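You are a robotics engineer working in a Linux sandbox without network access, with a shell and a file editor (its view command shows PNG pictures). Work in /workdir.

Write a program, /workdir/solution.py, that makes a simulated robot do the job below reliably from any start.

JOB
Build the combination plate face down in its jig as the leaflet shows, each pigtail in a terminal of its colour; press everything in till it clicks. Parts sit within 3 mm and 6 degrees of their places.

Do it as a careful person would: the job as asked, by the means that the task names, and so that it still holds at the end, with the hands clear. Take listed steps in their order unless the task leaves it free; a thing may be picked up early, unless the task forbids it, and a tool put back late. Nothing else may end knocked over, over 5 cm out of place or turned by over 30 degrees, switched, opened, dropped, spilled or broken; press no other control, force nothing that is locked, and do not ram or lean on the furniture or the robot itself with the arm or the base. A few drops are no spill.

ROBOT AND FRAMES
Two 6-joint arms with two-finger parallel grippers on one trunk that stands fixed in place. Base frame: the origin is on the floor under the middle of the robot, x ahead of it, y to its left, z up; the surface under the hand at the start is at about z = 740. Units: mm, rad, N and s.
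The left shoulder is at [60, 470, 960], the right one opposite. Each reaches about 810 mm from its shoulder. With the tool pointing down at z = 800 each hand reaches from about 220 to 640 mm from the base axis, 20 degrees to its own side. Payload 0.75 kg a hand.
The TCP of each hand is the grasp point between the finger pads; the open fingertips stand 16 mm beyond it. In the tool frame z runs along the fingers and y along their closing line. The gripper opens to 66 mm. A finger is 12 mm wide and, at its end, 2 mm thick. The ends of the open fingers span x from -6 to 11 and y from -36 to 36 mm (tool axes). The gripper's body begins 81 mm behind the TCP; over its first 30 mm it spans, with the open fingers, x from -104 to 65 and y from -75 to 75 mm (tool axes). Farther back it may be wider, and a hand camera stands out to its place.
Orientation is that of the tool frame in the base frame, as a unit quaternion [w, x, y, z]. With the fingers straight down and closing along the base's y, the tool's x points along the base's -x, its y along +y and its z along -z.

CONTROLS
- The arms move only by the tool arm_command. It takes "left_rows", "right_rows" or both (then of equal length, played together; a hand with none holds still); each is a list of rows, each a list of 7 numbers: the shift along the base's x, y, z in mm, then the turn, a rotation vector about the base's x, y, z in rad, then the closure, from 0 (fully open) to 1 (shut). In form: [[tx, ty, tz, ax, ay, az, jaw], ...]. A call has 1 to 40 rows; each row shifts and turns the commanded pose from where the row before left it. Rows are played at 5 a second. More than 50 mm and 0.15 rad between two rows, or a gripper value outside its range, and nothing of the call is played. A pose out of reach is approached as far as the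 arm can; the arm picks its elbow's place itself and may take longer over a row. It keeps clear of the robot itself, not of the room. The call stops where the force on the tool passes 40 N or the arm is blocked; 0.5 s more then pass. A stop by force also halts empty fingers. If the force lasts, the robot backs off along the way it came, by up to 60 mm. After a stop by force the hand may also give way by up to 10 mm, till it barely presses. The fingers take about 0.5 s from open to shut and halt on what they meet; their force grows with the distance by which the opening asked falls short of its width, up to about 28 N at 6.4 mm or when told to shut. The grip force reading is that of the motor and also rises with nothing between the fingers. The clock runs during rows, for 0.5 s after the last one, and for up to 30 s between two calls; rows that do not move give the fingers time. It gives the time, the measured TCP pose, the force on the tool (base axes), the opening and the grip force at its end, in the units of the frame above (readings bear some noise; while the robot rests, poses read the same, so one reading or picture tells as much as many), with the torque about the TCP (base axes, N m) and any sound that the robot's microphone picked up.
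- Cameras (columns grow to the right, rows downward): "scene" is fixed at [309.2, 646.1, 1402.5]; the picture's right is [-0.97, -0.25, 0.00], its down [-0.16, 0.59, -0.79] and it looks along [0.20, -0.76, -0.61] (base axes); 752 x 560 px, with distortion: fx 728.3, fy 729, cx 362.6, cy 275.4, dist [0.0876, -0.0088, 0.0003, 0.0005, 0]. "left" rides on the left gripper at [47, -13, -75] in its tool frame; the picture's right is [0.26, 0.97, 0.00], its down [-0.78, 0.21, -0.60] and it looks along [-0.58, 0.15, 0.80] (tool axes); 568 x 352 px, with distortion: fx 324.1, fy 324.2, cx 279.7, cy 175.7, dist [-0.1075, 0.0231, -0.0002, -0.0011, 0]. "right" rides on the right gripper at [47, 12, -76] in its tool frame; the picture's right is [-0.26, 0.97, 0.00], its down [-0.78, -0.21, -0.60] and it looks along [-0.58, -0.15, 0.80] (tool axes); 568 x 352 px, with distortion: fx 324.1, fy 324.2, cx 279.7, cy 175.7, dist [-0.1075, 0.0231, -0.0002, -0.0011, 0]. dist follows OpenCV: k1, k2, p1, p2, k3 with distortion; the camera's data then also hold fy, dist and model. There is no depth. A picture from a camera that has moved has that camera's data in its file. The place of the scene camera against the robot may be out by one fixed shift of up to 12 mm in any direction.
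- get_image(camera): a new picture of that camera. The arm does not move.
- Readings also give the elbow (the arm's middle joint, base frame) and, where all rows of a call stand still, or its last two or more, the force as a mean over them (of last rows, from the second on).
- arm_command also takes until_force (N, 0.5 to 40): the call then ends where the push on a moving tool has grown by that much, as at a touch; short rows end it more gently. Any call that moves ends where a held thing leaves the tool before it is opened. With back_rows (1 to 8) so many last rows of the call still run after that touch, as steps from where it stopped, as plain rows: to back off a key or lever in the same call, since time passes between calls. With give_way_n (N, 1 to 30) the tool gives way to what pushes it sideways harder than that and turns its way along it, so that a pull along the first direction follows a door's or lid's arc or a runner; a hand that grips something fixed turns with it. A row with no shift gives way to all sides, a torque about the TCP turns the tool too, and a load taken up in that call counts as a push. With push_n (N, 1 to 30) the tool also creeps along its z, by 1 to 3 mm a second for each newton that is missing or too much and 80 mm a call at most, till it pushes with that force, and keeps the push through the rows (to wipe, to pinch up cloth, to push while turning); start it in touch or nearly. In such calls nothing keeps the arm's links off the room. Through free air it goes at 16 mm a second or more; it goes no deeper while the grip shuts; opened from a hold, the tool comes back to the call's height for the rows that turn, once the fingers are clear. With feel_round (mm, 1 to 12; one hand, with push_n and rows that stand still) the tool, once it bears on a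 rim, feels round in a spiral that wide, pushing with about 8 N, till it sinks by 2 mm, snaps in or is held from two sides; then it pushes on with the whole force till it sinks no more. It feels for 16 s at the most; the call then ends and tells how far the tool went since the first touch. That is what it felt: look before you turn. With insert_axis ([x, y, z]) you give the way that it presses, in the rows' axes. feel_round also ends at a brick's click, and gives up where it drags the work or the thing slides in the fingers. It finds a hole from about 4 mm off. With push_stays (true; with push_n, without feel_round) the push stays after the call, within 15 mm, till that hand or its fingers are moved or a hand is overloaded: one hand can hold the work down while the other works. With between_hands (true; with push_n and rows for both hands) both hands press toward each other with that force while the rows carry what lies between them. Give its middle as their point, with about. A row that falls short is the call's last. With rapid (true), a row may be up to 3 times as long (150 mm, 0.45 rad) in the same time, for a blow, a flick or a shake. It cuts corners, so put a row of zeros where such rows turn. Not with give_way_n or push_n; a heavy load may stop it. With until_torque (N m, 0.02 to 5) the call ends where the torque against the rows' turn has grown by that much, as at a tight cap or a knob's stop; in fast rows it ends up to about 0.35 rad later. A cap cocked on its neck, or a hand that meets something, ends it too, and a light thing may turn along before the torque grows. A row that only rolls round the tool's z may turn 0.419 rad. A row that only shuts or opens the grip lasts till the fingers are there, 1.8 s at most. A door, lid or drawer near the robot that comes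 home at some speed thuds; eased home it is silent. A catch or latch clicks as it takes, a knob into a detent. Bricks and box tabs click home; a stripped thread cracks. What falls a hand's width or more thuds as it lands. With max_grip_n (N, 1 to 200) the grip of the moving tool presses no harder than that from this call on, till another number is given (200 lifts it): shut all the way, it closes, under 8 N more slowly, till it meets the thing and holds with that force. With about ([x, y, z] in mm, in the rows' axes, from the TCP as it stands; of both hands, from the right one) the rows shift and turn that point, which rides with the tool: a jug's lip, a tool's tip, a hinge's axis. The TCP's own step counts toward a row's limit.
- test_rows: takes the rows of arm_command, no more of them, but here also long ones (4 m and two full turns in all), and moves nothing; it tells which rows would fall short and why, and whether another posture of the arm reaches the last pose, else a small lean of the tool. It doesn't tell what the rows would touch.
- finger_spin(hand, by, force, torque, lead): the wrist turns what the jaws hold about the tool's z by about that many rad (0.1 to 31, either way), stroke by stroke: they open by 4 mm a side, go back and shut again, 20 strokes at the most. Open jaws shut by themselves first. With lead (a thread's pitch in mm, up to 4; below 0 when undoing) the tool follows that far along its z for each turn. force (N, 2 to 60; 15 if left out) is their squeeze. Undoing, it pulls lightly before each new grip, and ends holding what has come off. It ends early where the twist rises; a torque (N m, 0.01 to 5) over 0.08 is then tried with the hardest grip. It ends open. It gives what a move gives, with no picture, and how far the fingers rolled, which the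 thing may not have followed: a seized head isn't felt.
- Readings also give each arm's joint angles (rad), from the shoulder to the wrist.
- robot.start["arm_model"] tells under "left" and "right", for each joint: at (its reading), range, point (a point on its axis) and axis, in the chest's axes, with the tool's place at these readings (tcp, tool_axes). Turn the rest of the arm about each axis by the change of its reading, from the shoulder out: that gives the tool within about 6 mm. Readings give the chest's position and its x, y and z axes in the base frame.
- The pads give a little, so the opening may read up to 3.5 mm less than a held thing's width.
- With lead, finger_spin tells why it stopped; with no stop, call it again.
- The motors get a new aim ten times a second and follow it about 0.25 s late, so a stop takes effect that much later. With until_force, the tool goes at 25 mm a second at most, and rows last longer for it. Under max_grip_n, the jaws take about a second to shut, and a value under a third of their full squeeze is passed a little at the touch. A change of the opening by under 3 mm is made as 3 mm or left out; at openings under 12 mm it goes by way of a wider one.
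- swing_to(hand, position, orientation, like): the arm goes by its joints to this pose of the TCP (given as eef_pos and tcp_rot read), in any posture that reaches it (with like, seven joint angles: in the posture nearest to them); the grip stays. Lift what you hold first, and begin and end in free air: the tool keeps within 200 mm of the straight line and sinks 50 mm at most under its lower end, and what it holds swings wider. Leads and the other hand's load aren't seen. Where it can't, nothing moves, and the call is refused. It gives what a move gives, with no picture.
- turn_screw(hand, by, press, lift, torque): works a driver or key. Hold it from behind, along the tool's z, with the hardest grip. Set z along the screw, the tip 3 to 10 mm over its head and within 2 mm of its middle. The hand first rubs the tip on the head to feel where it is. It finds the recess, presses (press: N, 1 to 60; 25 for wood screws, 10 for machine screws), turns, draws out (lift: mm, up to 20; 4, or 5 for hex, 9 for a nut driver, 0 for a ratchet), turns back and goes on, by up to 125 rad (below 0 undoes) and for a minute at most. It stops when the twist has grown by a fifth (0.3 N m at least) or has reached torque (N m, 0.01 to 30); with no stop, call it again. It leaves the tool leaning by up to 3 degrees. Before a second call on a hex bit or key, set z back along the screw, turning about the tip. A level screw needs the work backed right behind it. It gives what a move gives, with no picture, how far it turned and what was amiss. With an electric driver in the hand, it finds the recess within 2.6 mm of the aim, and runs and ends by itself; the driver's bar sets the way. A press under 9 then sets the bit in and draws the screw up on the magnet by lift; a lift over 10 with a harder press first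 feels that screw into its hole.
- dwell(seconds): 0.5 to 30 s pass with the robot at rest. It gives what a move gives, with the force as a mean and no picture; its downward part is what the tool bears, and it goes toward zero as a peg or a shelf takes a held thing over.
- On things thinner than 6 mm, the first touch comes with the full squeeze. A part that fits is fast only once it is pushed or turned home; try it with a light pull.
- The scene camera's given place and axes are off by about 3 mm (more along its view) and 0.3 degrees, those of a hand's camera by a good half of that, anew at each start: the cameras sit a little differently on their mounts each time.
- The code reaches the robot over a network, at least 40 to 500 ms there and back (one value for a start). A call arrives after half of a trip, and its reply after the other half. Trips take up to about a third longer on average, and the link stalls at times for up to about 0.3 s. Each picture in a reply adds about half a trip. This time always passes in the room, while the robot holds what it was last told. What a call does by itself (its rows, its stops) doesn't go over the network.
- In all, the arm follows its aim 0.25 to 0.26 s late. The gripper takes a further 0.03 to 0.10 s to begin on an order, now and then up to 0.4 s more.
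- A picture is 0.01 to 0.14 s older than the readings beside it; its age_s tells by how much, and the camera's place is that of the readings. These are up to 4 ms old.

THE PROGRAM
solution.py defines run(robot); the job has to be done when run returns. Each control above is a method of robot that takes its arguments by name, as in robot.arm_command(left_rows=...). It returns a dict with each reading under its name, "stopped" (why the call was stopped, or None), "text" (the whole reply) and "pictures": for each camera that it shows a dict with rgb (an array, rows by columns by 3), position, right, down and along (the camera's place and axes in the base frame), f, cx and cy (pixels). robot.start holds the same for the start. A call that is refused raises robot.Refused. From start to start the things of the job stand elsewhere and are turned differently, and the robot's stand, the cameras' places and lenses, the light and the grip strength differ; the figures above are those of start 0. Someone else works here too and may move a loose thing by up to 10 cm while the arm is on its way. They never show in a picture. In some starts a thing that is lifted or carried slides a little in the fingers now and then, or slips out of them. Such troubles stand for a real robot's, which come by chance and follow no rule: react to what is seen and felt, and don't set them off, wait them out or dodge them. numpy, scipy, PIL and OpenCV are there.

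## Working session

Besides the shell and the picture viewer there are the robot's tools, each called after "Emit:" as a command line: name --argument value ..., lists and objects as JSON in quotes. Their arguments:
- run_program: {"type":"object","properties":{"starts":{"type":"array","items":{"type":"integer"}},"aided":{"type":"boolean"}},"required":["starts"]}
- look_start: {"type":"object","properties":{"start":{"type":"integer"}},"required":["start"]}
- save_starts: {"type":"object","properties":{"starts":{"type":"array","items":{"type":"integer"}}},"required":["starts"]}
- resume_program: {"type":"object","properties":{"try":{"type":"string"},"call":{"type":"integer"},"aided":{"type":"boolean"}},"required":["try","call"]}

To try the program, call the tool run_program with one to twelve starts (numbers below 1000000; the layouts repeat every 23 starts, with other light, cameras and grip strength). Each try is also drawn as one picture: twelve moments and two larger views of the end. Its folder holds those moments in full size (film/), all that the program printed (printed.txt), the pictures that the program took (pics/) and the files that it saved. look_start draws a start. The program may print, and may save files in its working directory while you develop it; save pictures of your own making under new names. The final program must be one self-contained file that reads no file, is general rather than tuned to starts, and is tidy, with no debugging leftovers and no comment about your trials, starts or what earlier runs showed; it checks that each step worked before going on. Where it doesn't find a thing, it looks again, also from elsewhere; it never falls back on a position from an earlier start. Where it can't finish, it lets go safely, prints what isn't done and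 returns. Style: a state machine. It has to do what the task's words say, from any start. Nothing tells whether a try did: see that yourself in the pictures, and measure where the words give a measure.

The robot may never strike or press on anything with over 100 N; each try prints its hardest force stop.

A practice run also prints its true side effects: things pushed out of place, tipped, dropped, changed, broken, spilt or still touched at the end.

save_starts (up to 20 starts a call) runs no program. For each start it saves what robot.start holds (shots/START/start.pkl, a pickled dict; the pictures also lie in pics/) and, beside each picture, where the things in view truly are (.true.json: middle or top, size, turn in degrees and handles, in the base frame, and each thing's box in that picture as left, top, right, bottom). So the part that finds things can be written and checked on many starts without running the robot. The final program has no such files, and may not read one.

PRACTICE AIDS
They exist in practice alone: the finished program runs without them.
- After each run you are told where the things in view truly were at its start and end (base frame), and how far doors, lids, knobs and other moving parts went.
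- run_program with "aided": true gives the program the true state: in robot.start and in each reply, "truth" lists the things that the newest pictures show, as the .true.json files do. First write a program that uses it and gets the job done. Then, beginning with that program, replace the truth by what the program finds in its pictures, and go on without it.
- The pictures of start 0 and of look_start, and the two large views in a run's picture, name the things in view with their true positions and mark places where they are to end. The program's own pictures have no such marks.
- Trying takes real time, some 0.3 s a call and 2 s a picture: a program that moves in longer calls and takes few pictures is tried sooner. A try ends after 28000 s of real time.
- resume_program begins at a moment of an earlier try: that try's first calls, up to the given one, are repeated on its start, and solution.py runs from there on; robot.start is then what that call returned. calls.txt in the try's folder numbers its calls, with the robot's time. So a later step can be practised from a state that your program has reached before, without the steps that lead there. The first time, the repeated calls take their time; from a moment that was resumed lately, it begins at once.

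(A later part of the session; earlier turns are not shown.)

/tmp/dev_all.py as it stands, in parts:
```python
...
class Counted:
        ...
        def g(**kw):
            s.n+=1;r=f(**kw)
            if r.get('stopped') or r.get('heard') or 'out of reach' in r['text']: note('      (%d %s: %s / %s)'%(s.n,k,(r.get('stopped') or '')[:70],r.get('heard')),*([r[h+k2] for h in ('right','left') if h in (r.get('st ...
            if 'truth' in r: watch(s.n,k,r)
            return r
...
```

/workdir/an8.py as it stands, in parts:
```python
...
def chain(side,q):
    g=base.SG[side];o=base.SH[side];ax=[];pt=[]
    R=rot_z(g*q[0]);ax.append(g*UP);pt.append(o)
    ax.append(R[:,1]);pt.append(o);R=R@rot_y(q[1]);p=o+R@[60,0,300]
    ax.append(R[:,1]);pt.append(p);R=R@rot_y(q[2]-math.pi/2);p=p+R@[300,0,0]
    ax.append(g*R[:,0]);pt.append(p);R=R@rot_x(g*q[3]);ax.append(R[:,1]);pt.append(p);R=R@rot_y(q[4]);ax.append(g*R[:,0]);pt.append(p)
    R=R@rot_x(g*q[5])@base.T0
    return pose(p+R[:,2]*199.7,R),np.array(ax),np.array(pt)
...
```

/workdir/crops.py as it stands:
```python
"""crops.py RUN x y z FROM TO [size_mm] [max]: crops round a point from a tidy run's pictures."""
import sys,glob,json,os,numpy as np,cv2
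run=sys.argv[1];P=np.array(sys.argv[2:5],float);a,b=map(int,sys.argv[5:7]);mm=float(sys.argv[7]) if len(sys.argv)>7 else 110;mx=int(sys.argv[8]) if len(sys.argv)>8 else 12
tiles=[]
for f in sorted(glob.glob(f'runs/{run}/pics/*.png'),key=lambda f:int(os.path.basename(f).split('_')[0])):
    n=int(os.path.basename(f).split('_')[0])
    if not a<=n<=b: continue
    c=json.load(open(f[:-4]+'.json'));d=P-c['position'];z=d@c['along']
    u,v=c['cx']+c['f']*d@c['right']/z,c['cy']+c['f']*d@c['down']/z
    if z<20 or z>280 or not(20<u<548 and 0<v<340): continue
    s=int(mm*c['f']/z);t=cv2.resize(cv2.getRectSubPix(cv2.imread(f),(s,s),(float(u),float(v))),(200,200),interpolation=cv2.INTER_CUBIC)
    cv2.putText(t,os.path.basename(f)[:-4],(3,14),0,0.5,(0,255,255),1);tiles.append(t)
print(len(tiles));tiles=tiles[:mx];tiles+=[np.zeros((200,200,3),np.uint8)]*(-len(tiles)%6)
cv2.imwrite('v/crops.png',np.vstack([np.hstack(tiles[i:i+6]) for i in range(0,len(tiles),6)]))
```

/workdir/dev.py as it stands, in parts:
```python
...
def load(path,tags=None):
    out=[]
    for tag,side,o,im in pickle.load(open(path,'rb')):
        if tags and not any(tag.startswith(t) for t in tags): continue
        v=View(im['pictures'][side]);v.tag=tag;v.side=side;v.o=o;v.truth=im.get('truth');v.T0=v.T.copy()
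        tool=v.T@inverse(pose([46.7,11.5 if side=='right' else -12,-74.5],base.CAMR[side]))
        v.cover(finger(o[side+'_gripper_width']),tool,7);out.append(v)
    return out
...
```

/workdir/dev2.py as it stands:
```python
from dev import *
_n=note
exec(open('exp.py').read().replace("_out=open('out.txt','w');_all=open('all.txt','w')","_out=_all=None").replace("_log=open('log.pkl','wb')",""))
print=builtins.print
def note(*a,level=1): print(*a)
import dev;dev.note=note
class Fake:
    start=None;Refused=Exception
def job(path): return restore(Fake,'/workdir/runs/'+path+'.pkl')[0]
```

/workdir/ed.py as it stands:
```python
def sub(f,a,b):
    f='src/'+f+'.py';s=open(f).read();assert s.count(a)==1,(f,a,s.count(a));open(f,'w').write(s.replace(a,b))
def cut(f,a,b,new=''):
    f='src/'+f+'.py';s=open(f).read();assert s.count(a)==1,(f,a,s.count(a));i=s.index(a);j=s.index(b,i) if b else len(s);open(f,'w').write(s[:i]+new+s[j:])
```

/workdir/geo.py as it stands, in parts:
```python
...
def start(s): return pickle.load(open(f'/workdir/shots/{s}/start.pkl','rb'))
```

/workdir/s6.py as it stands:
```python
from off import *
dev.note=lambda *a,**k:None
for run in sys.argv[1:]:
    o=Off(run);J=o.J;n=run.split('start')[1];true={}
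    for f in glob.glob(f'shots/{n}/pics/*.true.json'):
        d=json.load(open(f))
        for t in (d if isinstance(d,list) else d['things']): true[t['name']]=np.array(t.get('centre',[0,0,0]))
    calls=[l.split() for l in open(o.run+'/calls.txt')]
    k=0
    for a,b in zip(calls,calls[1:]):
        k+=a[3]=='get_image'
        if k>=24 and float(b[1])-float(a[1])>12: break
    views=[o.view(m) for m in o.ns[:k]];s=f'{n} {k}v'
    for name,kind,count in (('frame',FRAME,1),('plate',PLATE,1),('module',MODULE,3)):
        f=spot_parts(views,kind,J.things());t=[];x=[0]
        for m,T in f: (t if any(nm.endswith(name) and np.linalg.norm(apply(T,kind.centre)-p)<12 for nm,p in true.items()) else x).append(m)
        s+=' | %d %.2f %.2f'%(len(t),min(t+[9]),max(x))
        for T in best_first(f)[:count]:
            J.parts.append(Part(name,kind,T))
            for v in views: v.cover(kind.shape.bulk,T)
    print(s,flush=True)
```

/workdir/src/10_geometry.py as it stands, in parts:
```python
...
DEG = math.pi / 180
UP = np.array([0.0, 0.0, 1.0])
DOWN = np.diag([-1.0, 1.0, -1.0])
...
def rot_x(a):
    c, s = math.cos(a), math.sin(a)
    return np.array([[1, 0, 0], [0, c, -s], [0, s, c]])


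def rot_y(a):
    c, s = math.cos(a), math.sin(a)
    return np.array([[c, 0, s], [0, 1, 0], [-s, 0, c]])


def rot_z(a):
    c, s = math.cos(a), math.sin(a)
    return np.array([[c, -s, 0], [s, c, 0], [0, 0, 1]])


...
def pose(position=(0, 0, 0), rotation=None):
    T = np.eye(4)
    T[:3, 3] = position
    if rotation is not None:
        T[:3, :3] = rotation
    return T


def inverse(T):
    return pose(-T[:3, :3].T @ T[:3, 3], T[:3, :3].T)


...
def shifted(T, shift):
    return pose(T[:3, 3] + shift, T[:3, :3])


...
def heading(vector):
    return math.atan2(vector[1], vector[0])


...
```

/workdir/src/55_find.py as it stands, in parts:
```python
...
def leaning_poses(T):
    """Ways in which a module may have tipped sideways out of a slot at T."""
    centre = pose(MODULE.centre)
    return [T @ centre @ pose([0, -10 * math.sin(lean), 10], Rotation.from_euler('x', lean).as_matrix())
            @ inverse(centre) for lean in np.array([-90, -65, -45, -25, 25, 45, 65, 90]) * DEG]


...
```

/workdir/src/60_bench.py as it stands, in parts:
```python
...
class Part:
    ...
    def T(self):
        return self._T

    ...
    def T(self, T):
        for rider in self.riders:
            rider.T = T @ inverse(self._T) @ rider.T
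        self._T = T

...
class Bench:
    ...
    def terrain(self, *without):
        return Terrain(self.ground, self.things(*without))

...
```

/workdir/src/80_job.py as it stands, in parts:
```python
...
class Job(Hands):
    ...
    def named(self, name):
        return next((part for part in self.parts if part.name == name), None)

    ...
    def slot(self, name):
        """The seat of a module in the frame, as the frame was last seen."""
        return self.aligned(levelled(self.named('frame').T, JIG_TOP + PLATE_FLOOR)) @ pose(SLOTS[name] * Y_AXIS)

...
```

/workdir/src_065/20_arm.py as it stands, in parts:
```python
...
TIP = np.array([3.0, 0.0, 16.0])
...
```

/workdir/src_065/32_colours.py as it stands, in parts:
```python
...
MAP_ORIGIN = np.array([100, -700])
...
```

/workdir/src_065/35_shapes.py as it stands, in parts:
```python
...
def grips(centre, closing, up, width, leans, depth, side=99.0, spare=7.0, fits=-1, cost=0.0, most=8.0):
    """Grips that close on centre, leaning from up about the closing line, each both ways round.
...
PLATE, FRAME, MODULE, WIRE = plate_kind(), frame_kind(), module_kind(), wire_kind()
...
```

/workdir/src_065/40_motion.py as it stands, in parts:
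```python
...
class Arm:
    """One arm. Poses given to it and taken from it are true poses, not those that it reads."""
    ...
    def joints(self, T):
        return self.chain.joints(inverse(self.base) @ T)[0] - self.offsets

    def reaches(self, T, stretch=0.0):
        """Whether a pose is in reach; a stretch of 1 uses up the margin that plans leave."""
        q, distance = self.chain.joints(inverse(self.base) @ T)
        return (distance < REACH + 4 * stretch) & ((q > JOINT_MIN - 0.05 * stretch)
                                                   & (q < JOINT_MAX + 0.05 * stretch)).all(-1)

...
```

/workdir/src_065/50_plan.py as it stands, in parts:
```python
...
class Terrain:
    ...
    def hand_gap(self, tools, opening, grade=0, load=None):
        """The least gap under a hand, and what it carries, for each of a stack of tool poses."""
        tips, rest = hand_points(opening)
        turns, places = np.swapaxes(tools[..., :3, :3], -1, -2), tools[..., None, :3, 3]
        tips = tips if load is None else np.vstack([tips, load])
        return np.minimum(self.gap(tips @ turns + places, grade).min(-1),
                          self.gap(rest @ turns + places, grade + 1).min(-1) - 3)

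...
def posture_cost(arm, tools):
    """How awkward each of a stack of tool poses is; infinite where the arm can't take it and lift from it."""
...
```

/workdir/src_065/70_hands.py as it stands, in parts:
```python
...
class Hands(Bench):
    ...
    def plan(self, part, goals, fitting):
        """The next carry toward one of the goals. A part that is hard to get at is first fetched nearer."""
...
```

Emit:
resume_program --try "068_start141" --call 691

```text
start 141: the program ran to its end; ended at 1647 s after 199 calls; force stops 0; side effects: none; picture: runs/073_start141/film.png
truly, at the start (base frame, mm): white face plate middle [357.0, 42.0, 753.0], turned 12.0 degrees; black module frame middle [530.0, 46.0, 759.0], turned -7.0 degrees; white socket module middle [425.0, -310.0, 751.0], turned 9.0 degrees; cream switch module middle [407.0, -222.0, 751.0], turned 76.0 degrees; grey bell push module middle [620.0, -69.0, 751.0], turned 71.0 degrees; blue pigtail middle [548.0, -218.0, 788.0], turned -90.0 degrees; green pigtail middle [549.0, -250.0, 788.0], turned -90.0 degrees; red pigtail middle [511.0, -217.0, 788.0], turned -90.0 degrees; black pigtail middle [548.0, -282.0, 788.0], turned -90.0 degrees; brown pigtail middle [511.0, -249.0, 788.0], turned -90.0 degrees; yellow pigtail middle [547.0, -314.0, 788.0], turned -90.0 degrees; white pigtail middle [512.0, -282.0, 788.0], turned -90.0 degrees; third blue terminal lever middle [443.0, -414.0, 776.0], turned to 60.0 degrees (shut 0.0, open 60.0); third orange terminal lever middle [460.0, -406.0, 776.0], turned to 60.0 degrees (shut 0.0, open 60.0); second blue terminal lever middle [451.0, -432.0, 776.0], turned to 60.0 degrees (shut 0.0, open 60.0); second orange terminal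 lever middle [469.0, -424.0, 776.0], turned to 60.0 degrees (shut 0.0, open 60.0)
truly, at the end (base frame, mm): white face plate middle [489.0, -80.0, 762.0], turned -90.0 degrees; black module frame middle [489.0, -80.0, 768.0], turned -90.0 degrees; white socket module middle [490.0, -56.0, 776.0], turned -90.0 degrees; cream switch module middle [489.0, -80.0, 775.0], turned -90.0 degrees; grey bell push module middle [666.0, 8.0, 757.0], turned 169.0 degrees; blue pigtail middle [548.0, -218.0, 788.0], turned -90.0 degrees; green pigtail middle [549.0, -250.0, 788.0], turned -90.0 degrees; red pigtail middle [511.0, -217.0, 788.0], turned -90.0 degrees; black pigtail middle [548.0, -282.0, 788.0], turned -90.0 degrees; brown pigtail middle [511.0, -249.0, 788.0], turned -90.0 degrees; yellow pigtail middle [547.0, -314.0, 788.0], turned -90.0 degrees; white pigtail middle [512.0, -282.0, 788.0], turned -90.0 degrees; third blue terminal lever middle [443.0, -414.0, 776.0], turned to 60.0 degrees (shut 0.0, open 60.0); second blue terminal lever middle [451.0, -432.0, 776.0], turned to 60.0 degrees (shut 0.0, open 60.0); first blue terminal lever middle [460.0, -450.0, 776.0], turned to 60.0 degrees (shut 0.0, open 60.0); third orange terminal lever middle [460.0, -406.0, 776.0], turned to 60.0 degrees (shut 0.0, open 60.0)
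truly, parts that move: third blue terminal lever turns from 0 (shut) to 60 (open) degrees: 60 at the start, 60 to 60 on the way, 60 at the end; third orange terminal lever turns from 0 (shut) to 60 (open) degrees: 60 at the start, 60 to 60 on the way, 60 at the end; second blue terminal lever turns from 0 (shut) to 60 (open) degrees: 60 at the start, 60 to 60 on the way, 60 at the end; second orange terminal lever turns from 0 (shut) to 60 (open) degrees: 60 at the start, 60 to 60 on the way, 60 at the end; first blue terminal lever turns from 0 (shut) to 60 (open) degrees: 60 at the start, 60 to 60 on the way, 60 at the end
```

```bash
cd /workdir; head -n 14 runs/073_start141/out.txt | cut -c1-150; grep Trouble runs/073_start141/out.txt | cut -d' ' -f2- | sort | uniq -c; ls runs/073_start141/*.pkl | head -4; python3 crops.py 073_start141 666 8 757 0 3000 170 6
```

```text
[2] Step: fit module
  locate bell push 0.08 n424 [627.6 -70.2 796.2] moved [7.6 -1.2 38.2 | -36.1 -176.4 0.0]
  locate bell push 0.62 n861 [666.3  13.7 757.9] moved [-2.2 0.4 1.6 | 0.3 4.4 -0.1]
  rings bell push 0.07, next switch 0.84
  locate plate 0.89 n637 [490.5 -76.4 762.9] moved [-0.4 -0.3 1.0 | -0.2 -0.2 -0.0]
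  sits plate [-0.4 -0.3 1.0 | -0.2 -0.2 -0.0]
  sits bell push [175.5 113.7 -18.6 | -0.0 -0.0 -101.2]
[42] Trouble: no hand can take the bell push where it has to go
[43] Step: fit module
  locate bell push 0.69 n631 [666.4  13.3 757.6] moved [0.1 -0.3 -0.3 | 0.0 -0.0 -0.1]
  rings bell push 0.11, next switch 0.87
  locate plate 0.90 n582 [490.5 -76.6 763.3] moved [-0.1 -0.3 1.4 | -0.1 0.5 0.0]
  sits plate [-0.3 -0.5 1.5 | -0.1 0.5 0.0]
  sits bell push [175.7 113.5 -18.9 | 0.0 -0.0 -101.4]
     10 Trouble: no hand can take the bell push where it has to go
runs/073_start141/ck111.pkl
runs/073_start141/ck128.pkl
runs/073_start141/ck145.pkl
runs/073_start141/ck162.pkl
23
```

View /workdir/v/crops.png

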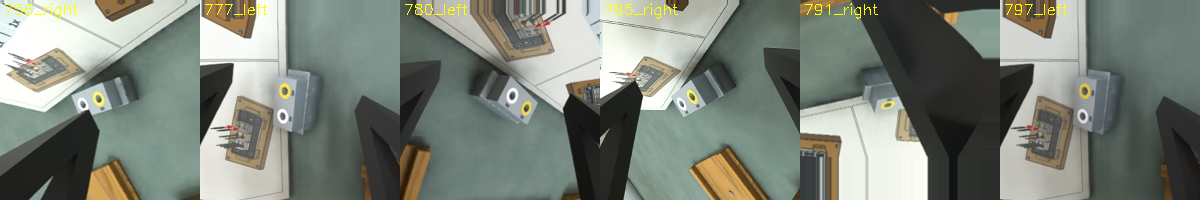

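```bash
cd /workdir && grep -n "STAND_SLOPE.*=\|STAND_TOP.*=\|^REACH\|UNKNOWN_TOP.*=" src/*.py | head -4; grep -n "def reaches" -A12 src/40_motion.py | cut -d- -f2-; cat > f8.py <<'E'
from dev2 import *
J=job('073_start141/ck111');p=J.named('bell push');t=J.terrain(p)
xs=np.arange(640,760,8)
print(xs)
for y in (-30,-10,13,35,55): print(y,(t.height[xs-MAP_ORIGIN[0].astype(int),int(y-MAP_ORIGIN[1])]-740).astype(int))
tools=p.T@np.array([g.T for g in MODULE.grips])
for a in J.arms:
    c=posture_cost(a,tools);k=np.nonzero(np.isfinite(c))[0]
    rows=[(round(min(t.hand_gap(tools[i],MODULE.grips[i].opening),t.hand_gap(tools[i],MODULE.grips[i].width)),1).item(),round(c[i],1).item(),MODULE.grips[i].width,[float(x) for x in MODULE.grips[i].centre],tools[i][:3,2].round(2).tolist()) for i in k]
    print(a.side,len(k));[print('  ',r) for r in sorted(rows)[::-1][:6]]
E
python3 f8.py
```

```text
src/20_arm.py:10:REACH = 599.0
src/55_find.py:7:UNKNOWN_TOP = TABLE_Z + 95
src/55_find.py:8:STAND_SLOPE, STAND_TOP = 1.9, TABLE_Z + 290
61:    def reaches(self, T, stretch=0.0):
        """Whether a pose is in reach; a stretch of 1 uses up the margin that plans leave."""
        q, distance = self.chain.joints(inverse(self.base) @ T)
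        return (distance < REACH + 4 * stretch) & ((q > JOINT_MIN - 0.05 * stretch)
                                                   & (q < JOINT_MAX + 0.05 * stretch)).all(-1)

    def within_reach(self, T):
        """The pose, drawn toward the shoulder if it lies too far from it."""
        wrist = apply(inverse(self.base) @ T, [0, 0, -HAND]) - self.chain.shoulder
        longest = math.sqrt(max((REACH + 1) ** 2 - wrist[2] ** 2, 1.0))
        return shifted(T, np.r_[wrist[:2], 0] * min(longest / np.linalg.norm(wrist[:2]) - 1, 0))

    def lag(self, q):
[640 648 656 664 672 680 688 696 704 712 720 728 736 744 752]
-30 [  0   0   0   0   0   0   0   0  15  30  45  60  76  91 106]
-10 [  0   0   0   0   0   0   0   3  19  34  49  64  79  95 110]
13 [  0   0   0   0   0   0   0   0  15  30  45  60  76  91 106]
35 [  0   0   0   0   0   0   0   0  11  26  41  57  72  87 102]
55 [  0   0   0   0   0   0   0   0  11  26  41  57  72  87 102]
right 0
left 0
```

```bash
cd /workdir && grep -n "^HAND\b\|HAND =\|HAND,\|^TIP\|JOINT_M.*=" src/20_arm.py | head; grep -n "def hand_solids" -B22 -A16 src/20_arm.py | cut -d- -f2-; cat > f8.py <<'E'
from dev2 import *
J=job('073_start141/ck111');p=J.named('bell push');t=J.terrain(p)
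print(p.T[:3,:3],p.centre,J.jig[:3,3])
for a in J.arms:
  toward=heading(p.centre-a.chain.shoulder);print(a.side,a.chain.shoulder,toward/DEG)
  for lean in range(40,80,5):
    best=[]
    for turn in range(-60,61,10):
      for roll in range(-180,180,15):
        R=rot_z(toward+turn*DEG)@rot_y(-lean*DEG)@DOWN@rot_z(roll*DEG);T=pose(p.centre+8*UP-R@TIP,R)
        if a.reaches(T) and a.reaches(shifted(T,25*UP)) and t.hand_gap(T,60)>0: best.append((turn,roll))
    b=np.array(best).reshape(-1,2);print(' ',lean,len(b),b.min(0) if len(b) else '',b.max(0) if len(b) else '')
E
python3 f8.py
```

```text
9:HAND = 199.72
11:JOINT_MIN = np.array([-1.2, -1.7, 0.2, -2.6, 0.2, -2.95])
12:JOINT_MAX = np.array([2.6, 1.16, 2.9, 2.6, 2.1, 2.95])
33:        tool = pose(wrist + hand[:, 0] * HAND, hand @ rot_x(g * q[5]) @ WRIST_TO_TOOL)
104:TIP = np.array([3.0, 0.0, 16.0])
105:TIP_HALF_WIDTH = 7.5
def prism(outline, y0, y1):
    """A solid with this outline in x and z."""
    return np.array([(x, y, z) for x, z in outline for y in (y0, y1)], float)


def finger_slice(near, far):
    """The room that one finger takes between two distances from its tip."""
    return np.vstack([box(-np.clip(2.3 + 0.37 * d, 4.5, 27), max(10.5, 7.3 + 0.228 * d), 0, min(2 + 0.44 * d, 27),
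                          16 - d, 16 - d) for d in (near, far)])


TIP = np.array([3.0, 0.0, 16.0])
TIP_HALF_WIDTH = 7.5
FINGERTIP = [finger_slice(0, 14), finger_slice(14, 30)]
FINGER_BACK = [finger_slice(30, 56),
               prism([(-24, -40), (21, -40), (30, -53), (30, -58), (18, -75), (-18, -75), (-27, -55)], 0, 27)]
HAND_BODY = [box(-18, 18, -74, 74, -100, -75), box(-40, 34, -36, 36, -235, -95),
             prism([(-104, -93), (-62, -112), (-40, -112), (-40, -134), (-75, -140), (-113, -117)], -22, 22),
             prism([(30, -84), (52, -70), (64, -82), (53, -94), (30, -94)], -24, 24)]
HAND_POINTS = [surface(FINGERTIP, 3), surface(FINGER_BACK, 6), surface(HAND_BODY, 8)]


115:def hand_solids(opening):
    return HAND_BODY + mirrored([solid + [0, opening / 2, 0] for solid in FINGERTIP + FINGER_BACK], 1)


def hand_points(opening):
    """Points on the fingertips, and on the rest of a hand with this opening."""
    tips, backs = (np.vstack(mirrored([points + [0, opening / 2, 0]], 1)) for points in HAND_POINTS[:2])
    return tips, np.vstack([backs, HAND_POINTS[2]])
[[-0.19  0.98 -0.  ]
 [-0.98 -0.19 -0.  ]
 [-0.    0.    1.  ]] [666.34  13.31 757.69] [490.87 -76.15 757.46]
right [  60. -470.  960.] 38.55812979284952
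  40 0  
  45 0  
  50 0  
  55 0  
  60 0  
  65 0  
  70 0  
  75 0  
left [ 60. 470. 960.] -36.986293243556986
  40 0  
  45 0  
  50 0  
  55 0  
  60 0  
  65 0  
  70 0  
  75 0  
```

```bash
cd /workdir && sed -n 1,62p src/20_arm.py | grep -v "^$"; cat > f8.py <<'E'
from dev2 import *
J=job('073_start141/ck111');a=J.arms[1]
print([j['range'] for j in pickle.load(open('shots/141/start.pkl','rb'))['arm_model']['left']['joints']])
for z in (752,770,795):
  for st in (0,1):
    out=[]
    for lean in range(30,85,5):
        R=rot_y(-lean*DEG)@DOWN;r=np.arange(600,830)
        T=np.array([pose(a.chain.shoulder*[1,1,0]+[x,0,z]-R@TIP,R) for x in r]);ok=a.reaches(T,st);out.append(int(r[ok].max()) if ok.any() else 0)
    print(z,st,out)
E
python3 f8.py
```

```text
# ---------------------------------------------------------------------------
# The arms' kinematics and the hand's shape.
# ---------------------------------------------------------------------------
UPPER_ARM = np.array([59.55, 0.0, 300.0])
FOREARM = 300.0
HAND = 199.72
REACH = 599.0
JOINT_MIN = np.array([-1.2, -1.7, 0.2, -2.6, 0.2, -2.95])
JOINT_MAX = np.array([2.6, 1.16, 2.9, 2.6, 2.1, 2.95])
COMMAND_MAX = np.array([3.1, 1.215, 3.1, 3.1, 2.19, 3.04])
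WRIST_TO_TOOL = rot_y(math.pi / 2)
FULL_OPENING = 66.0
class Chain:
    """Kinematics of one six-joint arm; the left one mirrors the right."""
    def __init__(self, side):
        self.sign = 1.0 if side == 'right' else -1.0
        self.shoulder = np.array([60.0, -470.0 * self.sign, 960.0])
    def links(self, q):
        """The tool's pose, the six joint axes and a point on each."""
        g = self.sign
        upper = rot_z(g * q[0]) @ rot_y(q[1])
        lower = upper @ rot_y(q[2] - math.pi / 2)
        hand = lower @ rot_x(g * q[3]) @ rot_y(q[4])
        elbow = self.shoulder + upper @ UPPER_ARM
        wrist = elbow + lower[:, 0] * FOREARM
        tool = pose(wrist + hand[:, 0] * HAND, hand @ rot_x(g * q[5]) @ WRIST_TO_TOOL)
        axes = np.array([g * UP, upper[:, 1], upper[:, 1], g * lower[:, 0], hand[:, 1], g * hand[:, 0]])
        return tool, axes, np.array([self.shoulder, self.shoulder, elbow, wrist, wrist, wrist])
    def tool(self, q):
        return self.links(q)[0]
    def jacobian(self, q, point=None):
        """Twist of the hand, taken at a point, per unit of each joint."""
        tool, axes, points = self.links(q)
        point = tool[:3, 3] if point is None else point
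        return np.vstack([np.cross(axes, point - points).T, axes.T])
    def joints(self, T):
        """Joint angles for one tool pose or a stack of them, and the wrist's distance from the shoulder."""
        wrist = T[..., :3, 3] - T[..., :3, 2] * HAND - self.shoulder
        upper, bend = np.linalg.norm(UPPER_ARM), math.atan2(UPPER_ARM[0], UPPER_ARM[2])
        distance = np.linalg.norm(wrist, axis=-1)
        d = np.clip(distance, 50.0, upper + FOREARM - 0.01)
        waist = np.arctan2(wrist[..., 1], wrist[..., 0])
        shoulder = (np.arccos(wrist[..., 2] / distance) - bend
                    - np.arccos((upper ** 2 + d * d - FOREARM ** 2) / (2 * upper * d)))
        elbow = math.pi + bend - np.arccos((upper ** 2 + FOREARM ** 2 - d * d) / (2 * upper * FOREARM))
        lower = Rotation.from_euler('ZY', np.stack([waist, shoulder + elbow - math.pi / 2], -1).reshape(-1, 2))
        M = lower.inv().as_matrix().reshape(T[..., :3, :3].shape) @ T[..., :3, :3] @ WRIST_TO_TOOL.T
        twist, roll = np.arctan2(M[..., 1, 0], -M[..., 2, 0]), np.arctan2(M[..., 0, 1], M[..., 0, 2])
        pitch = np.arccos(np.clip(M[..., 0, 0], -1, 1))
        g = self.sign
        return np.stack([g * waist, shoulder, elbow, g * twist, pitch, g * roll], -1), distanceTraceback (most recent call last):
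  File "/workdir/f8.py", line 3, in <module>
    print([j['range'] for j in pickle.load(open('shots/141/start.pkl','rb'))['arm_model']['left']['joints']])
                               ~~~~~~~~~~~~~~~~~~~~~~~~~~~~~~~~~~~~~~~~~~~~~~~~~~~~~~~~~~~~~~~~~~^^^^^^^^^^
KeyError: 'joints'
```

```bash
cd /workdir && sed -i '3d' f8.py && cat >> f8.py <<'E'
for lean in (50,55,60,65):
    R=rot_y(-lean*DEG)@DOWN;T=pose(a.chain.shoulder*[1,1,0]+[755,0,770]-R@TIP,R);print(lean,a.chain.joints(inverse(a.base)@T),a.joints(T))
print(a.offsets/DEG,a.base[:3,3])
E
python3 f8.py; grep -n "    def tool" -A8 src/40_motion.py | cut -d- -f2-
```

```text
752 0 [691, 704, 715, 724, 730, 0, 0, 0, 0, 0, 0]
752 1 [698, 711, 723, 733, 740, 0, 0, 0, 0, 0, 0]
770 0 [696, 709, 721, 731, 738, 0, 0, 0, 0, 0, 0]
770 1 [702, 716, 728, 739, 747, 753, 0, 0, 0, 0, 0]
795 0 [700, 715, 728, 739, 748, 754, 0, 0, 0, 0, 0]
795 1 [705, 720, 733, 745, 755, 762, 767, 0, 0, 0, 0]
50 (array([-0.  ,  1.26,  0.6 ,  0.  ,  0.41, -0.  ]), np.float64(593.6713025390762)) [-0.    1.26  0.6   0.03  0.39  0.  ]
55 (array([-0.  ,  1.22,  0.74,  0.01,  0.23, -0.01]), np.float64(583.4821337162404)) [-0.    1.21  0.75  0.03  0.21 -0.  ]
60 (array([-0.  ,  1.2 ,  0.84,  0.02,  0.06, -0.02]), np.float64(575.1810473239349)) [-0.    1.2   0.84  0.05  0.04 -0.02]
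65 (array([-0.  ,  1.2 ,  0.9 ,  3.13,  0.09, -3.12]), np.float64(568.9150428592511)) [-0.    1.2   0.9   3.15  0.07 -3.12]
[ 0.06  0.3  -0.24 -1.51  1.03 -0.32] [ 2.87  1.7  -1.07]
55:    def tool(self, q=None):
        return self.base @ self.chain.tool((self.q if q is None else q) + self.offsets)

    def joints(self, T):
        return self.chain.joints(inverse(self.base) @ T)[0] - self.offsets

    def reaches(self, T, stretch=0.0):
        """Whether a pose is in reach; a stretch of 1 uses up the margin that plans leave."""
        q, distance = self.chain.joints(inverse(self.base) @ T)
```

```bash
cd /workdir; cat > f8.py <<'E'
from dev2 import *
J=job('073_start141/ck111');p=J.named('bell push');t=J.terrain(p)
m=pickle.load(open('shots/141/start.pkl','rb'))['arm_model']['left'];print(str(m)[:420])
old=Arm.reaches
for st in (0.5,1,1.2,1.5,2):
    Arm.reaches=lambda s,T,stretch=0:old(s,T,st)
    try: J.plan(p,[(J.slot('bell push'),0.)],True)
    except Trouble as e: print(st,e)
E
python3 f8.py
```

```text
{'at': [1.07512, 0.43371, 0.0, 0.97197, 0.0007, 1.75126, 1.07268], 'range': [[-3.05433, 3.05433], [-1.81514, 1.22173], [0.0, 0.0], [0.03491, 3.10669], [-3.05433, 3.05433], [-1.8326, 2.19911], [-3.05433, 3.05433]], 'point': [[60.0, 470.0, -48.0], [60.0, 470.0, 0.0], [60.0, 470.0, 0.0], [145.6, 311.6, 247.2], [239.5, 138.0, 280.1], [286.4, 51.3, 296.5], [285.5, 52.6, 191.8]], 'axis': [[0.0, 0.0, -1.0], [0.8797, 0.4756,
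0.5 no hand can take the bell push where it has to go
1 no hand can take the bell push where it has to go
1.2 no hand can take the bell push where it has to go
  move left cost 9.6 width 40 own 1.5 lean [55, 55] True [340. -76. 740.]
  move left cost 8.2 width 40 own 0.0 lean [55, 55] True [340. -76. 740.]
```

```bash
cd /workdir; (timeout 570 python3 s6.py 062_start127 062_start128 062_start129 068_start138 068_start139 061_start110 > o1.txt 2>&1 & timeout 570 python3 s6.py 062_start131 061_start116 068_start141 062_start123 061_start113 061_start119 > o2.txt 2>&1; wait); cat o1.txt o2.txt | cut -c1-170 | tail -n 20
```

```text
Traceback (most recent call last):
  File "/workdir/s6.py", line 4, in <module>
    o=Off(run);J=o.J;n=run.split('start')[1];true={}
  File "/workdir/off.py", line 14, in __init__
    guess=spot_jig([View(p) for p in R.start['pictures'].values()])[0]
          ~~~~~~~~~~~~~~~~~~~~~~~~~~~~~~~~~~~~~~~~~~~~~~~~~~~~~~~~~^^^
IndexError: list index out of range
131 24v | 1 1.62 0.77 | 1 2.02 0.47 | 3 1.54 1.04
116 24v | 1 1.52 0.27 | 1 1.94 0.54 | 3 1.45 1.02
141 24v | 1 1.67 0.00 | 1 2.01 0.46 | 3 1.82 0.95
123 24v | 1 1.66 0.37 | 1 2.10 0.58 | 3 1.85 0.92
Traceback (most recent call last):
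  File "/workdir/s6.py", line 4, in <module>
    o=Off(run);J=o.J;n=run.split('start')[1];true={}
  File "/workdir/off.py", line 9, in __init__
    class R: start=pickle.load(open(f'/workdir/shots/{n}/start.pkl','rb'));Refused=Exception
  File "/workdir/off.py", line 9, in R
    class R: start=pickle.load(open(f'/workdir/shots/{n}/start.pkl','rb'));Refused=Exception
                               ~~~~^^^^^^^^^^^^^^^^^^^^^^^^^^^^^^^^^^^^^^
FileNotFoundError: [Errno 2] No such file or directory: '/workdir/shots/113/start.pkl'
```

```bash
cd /workdir && ls shots | tr '\n' ' '; (timeout 570 python3 s6.py 062_start128 062_start129 > o1.txt 2>&1 & timeout 570 python3 s6.py 068_start138 068_start139 > o2.txt 2>&1; wait); cat o1.txt o2.txt | cut -c1-170 | tail -n 8; python3 - <<'E'
from ed import *
sub('55_find',"""    return [T @ centre @ pose([0, -10 * math.sin(lean), 10], Rotation.from_euler('x', lean).as_matrix())
            @ inverse(centre) for lean in np.array([-90, -65, -45, -25, 25, 45, 65, 90]) * DEG]""","""    return [T @ centre @ pose([0, -10 * math.sin(lean), 10], rot_x(lean)) @ inverse(centre)
            for lean in np.array([-90, -65, -45, -25, 25, 45, 65, 90]) * DEG]""")
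E
cat final.py | head -40; python3 final.py
```

```text
0 1 10 11 110 112 114 116 118 119 12 120 121 122 123 124 125 126 127 128 129 13 130 131 138 139 14 141 15 16 17 18 19 2 20 21 22 23 24 25 3 4 46 5 6 7 8 9 128 24v | 1 1.66 0.64 | 1 1.92 0.29 | 3 1.76 1.28
129 24v | 1 1.43 0.56 | 1 1.94 0.51 | 2 1.93 1.88
138 24v | 1 1.50 0.55 | 1 1.98 0.22 | 3 1.52 0.82
139 24v | 1 1.85 0.64 | 1 2.16 0.39 | 3 1.51 1.02
import glob,re,ast,builtins,sys
text=''.join(open(f).read() for f in sorted(glob.glob('/workdir/src/*.py')))
lines=[l for l in text.split('\n') if not re.match(r'\s*(note\(|keep\(|checkpoint\(|for view in views.*: keep\()',l)]
text='\n'.join(lines).replace("def run(self, state='look_round'):","def run(self):").replace("        troubles = Counter()\n","        state, troubles = 'look_round', Counter()\n")
text+='\n\ndef run(robot):\n    Job(robot).run()\n'
open('/workdir/solution.py','w').write(text)
tree=ast.parse(text)
loads={n.id for n in ast.walk(tree) if isinstance(n,ast.Name) and isinstance(n.ctx,ast.Load)}
attrs={n.attr for n in ast.walk(tree) if isinstance(n,ast.Attribute) and isinstance(n.ctx,ast.Load)}
strings={n.value for n in ast.walk(tree) if isinstance(n,ast.Constant) and isinstance(n.value,str)}
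ns={};exec(compile(text,'solution.py','exec'),ns)
print('unused globals',[k for k in ns if k not in loads and not k.startswith('_') and k!='run'])
print('unused methods',[f.name for c in tree.body if isinstance(c,ast.ClassDef) for f in c.body if isinstance(f,ast.FunctionDef) and f.name not in attrs|strings and not f.name.startswith('__')])
print('unread attributes',{n.attr for n in ast.walk(tree) if isinstance(n,ast.Attribute) and isinstance(n.ctx,ast.Store)}-attrs)
import symtable
def walk(t):
    for s in t.get_symbols():
        if s.is_global() and s.is_referenced() and s.get_name() not in ns and not hasattr(builtins,s.get_name()): print('undefined',t.get_name(),s.get_name())
    for c in t.get_children(): walk(c)
walk(symtable.symtable(text,'s','exec'))
for f in ast.walk(tree):
    if isinstance(f,ast.FunctionDef):
        st={n.id for n in ast.walk(f) if isinstance(n,ast.Name) and isinstance(n.ctx,ast.Store)}|{a.arg for a in f.args.args}
        ld={n.id for n in ast.walk(f) if isinstance(n,ast.Name) and isinstance(n.ctx,ast.Load)}
        if st-ld-{'_','self'}: print('unused in',f.name,st-ld-{'_','self'})
print('long',[(i+1,len(l)) for i,l in enumerate(text.split('\n')) if len(l)>120],'lines',text.count('\n'))
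print('dev words',re.findall(r'.*\b(?:note|keep|checkpoint|truth|open|pickle)\(.*',text))
unused globals []
unused methods []
unread attributes set()
undefined top x
undefined top y
undefined top hole
undefined top name
undefined top terminals
unused in outline {'eye'}
long [] lines 2562
dev words []
```

```bash
cd /workdir && cp solution.py final_074.py && cp -r src src_074; df -h /workdir | tail -n 1
```

```text
/dev/vda        252G  5.0G   77G   7% /
```

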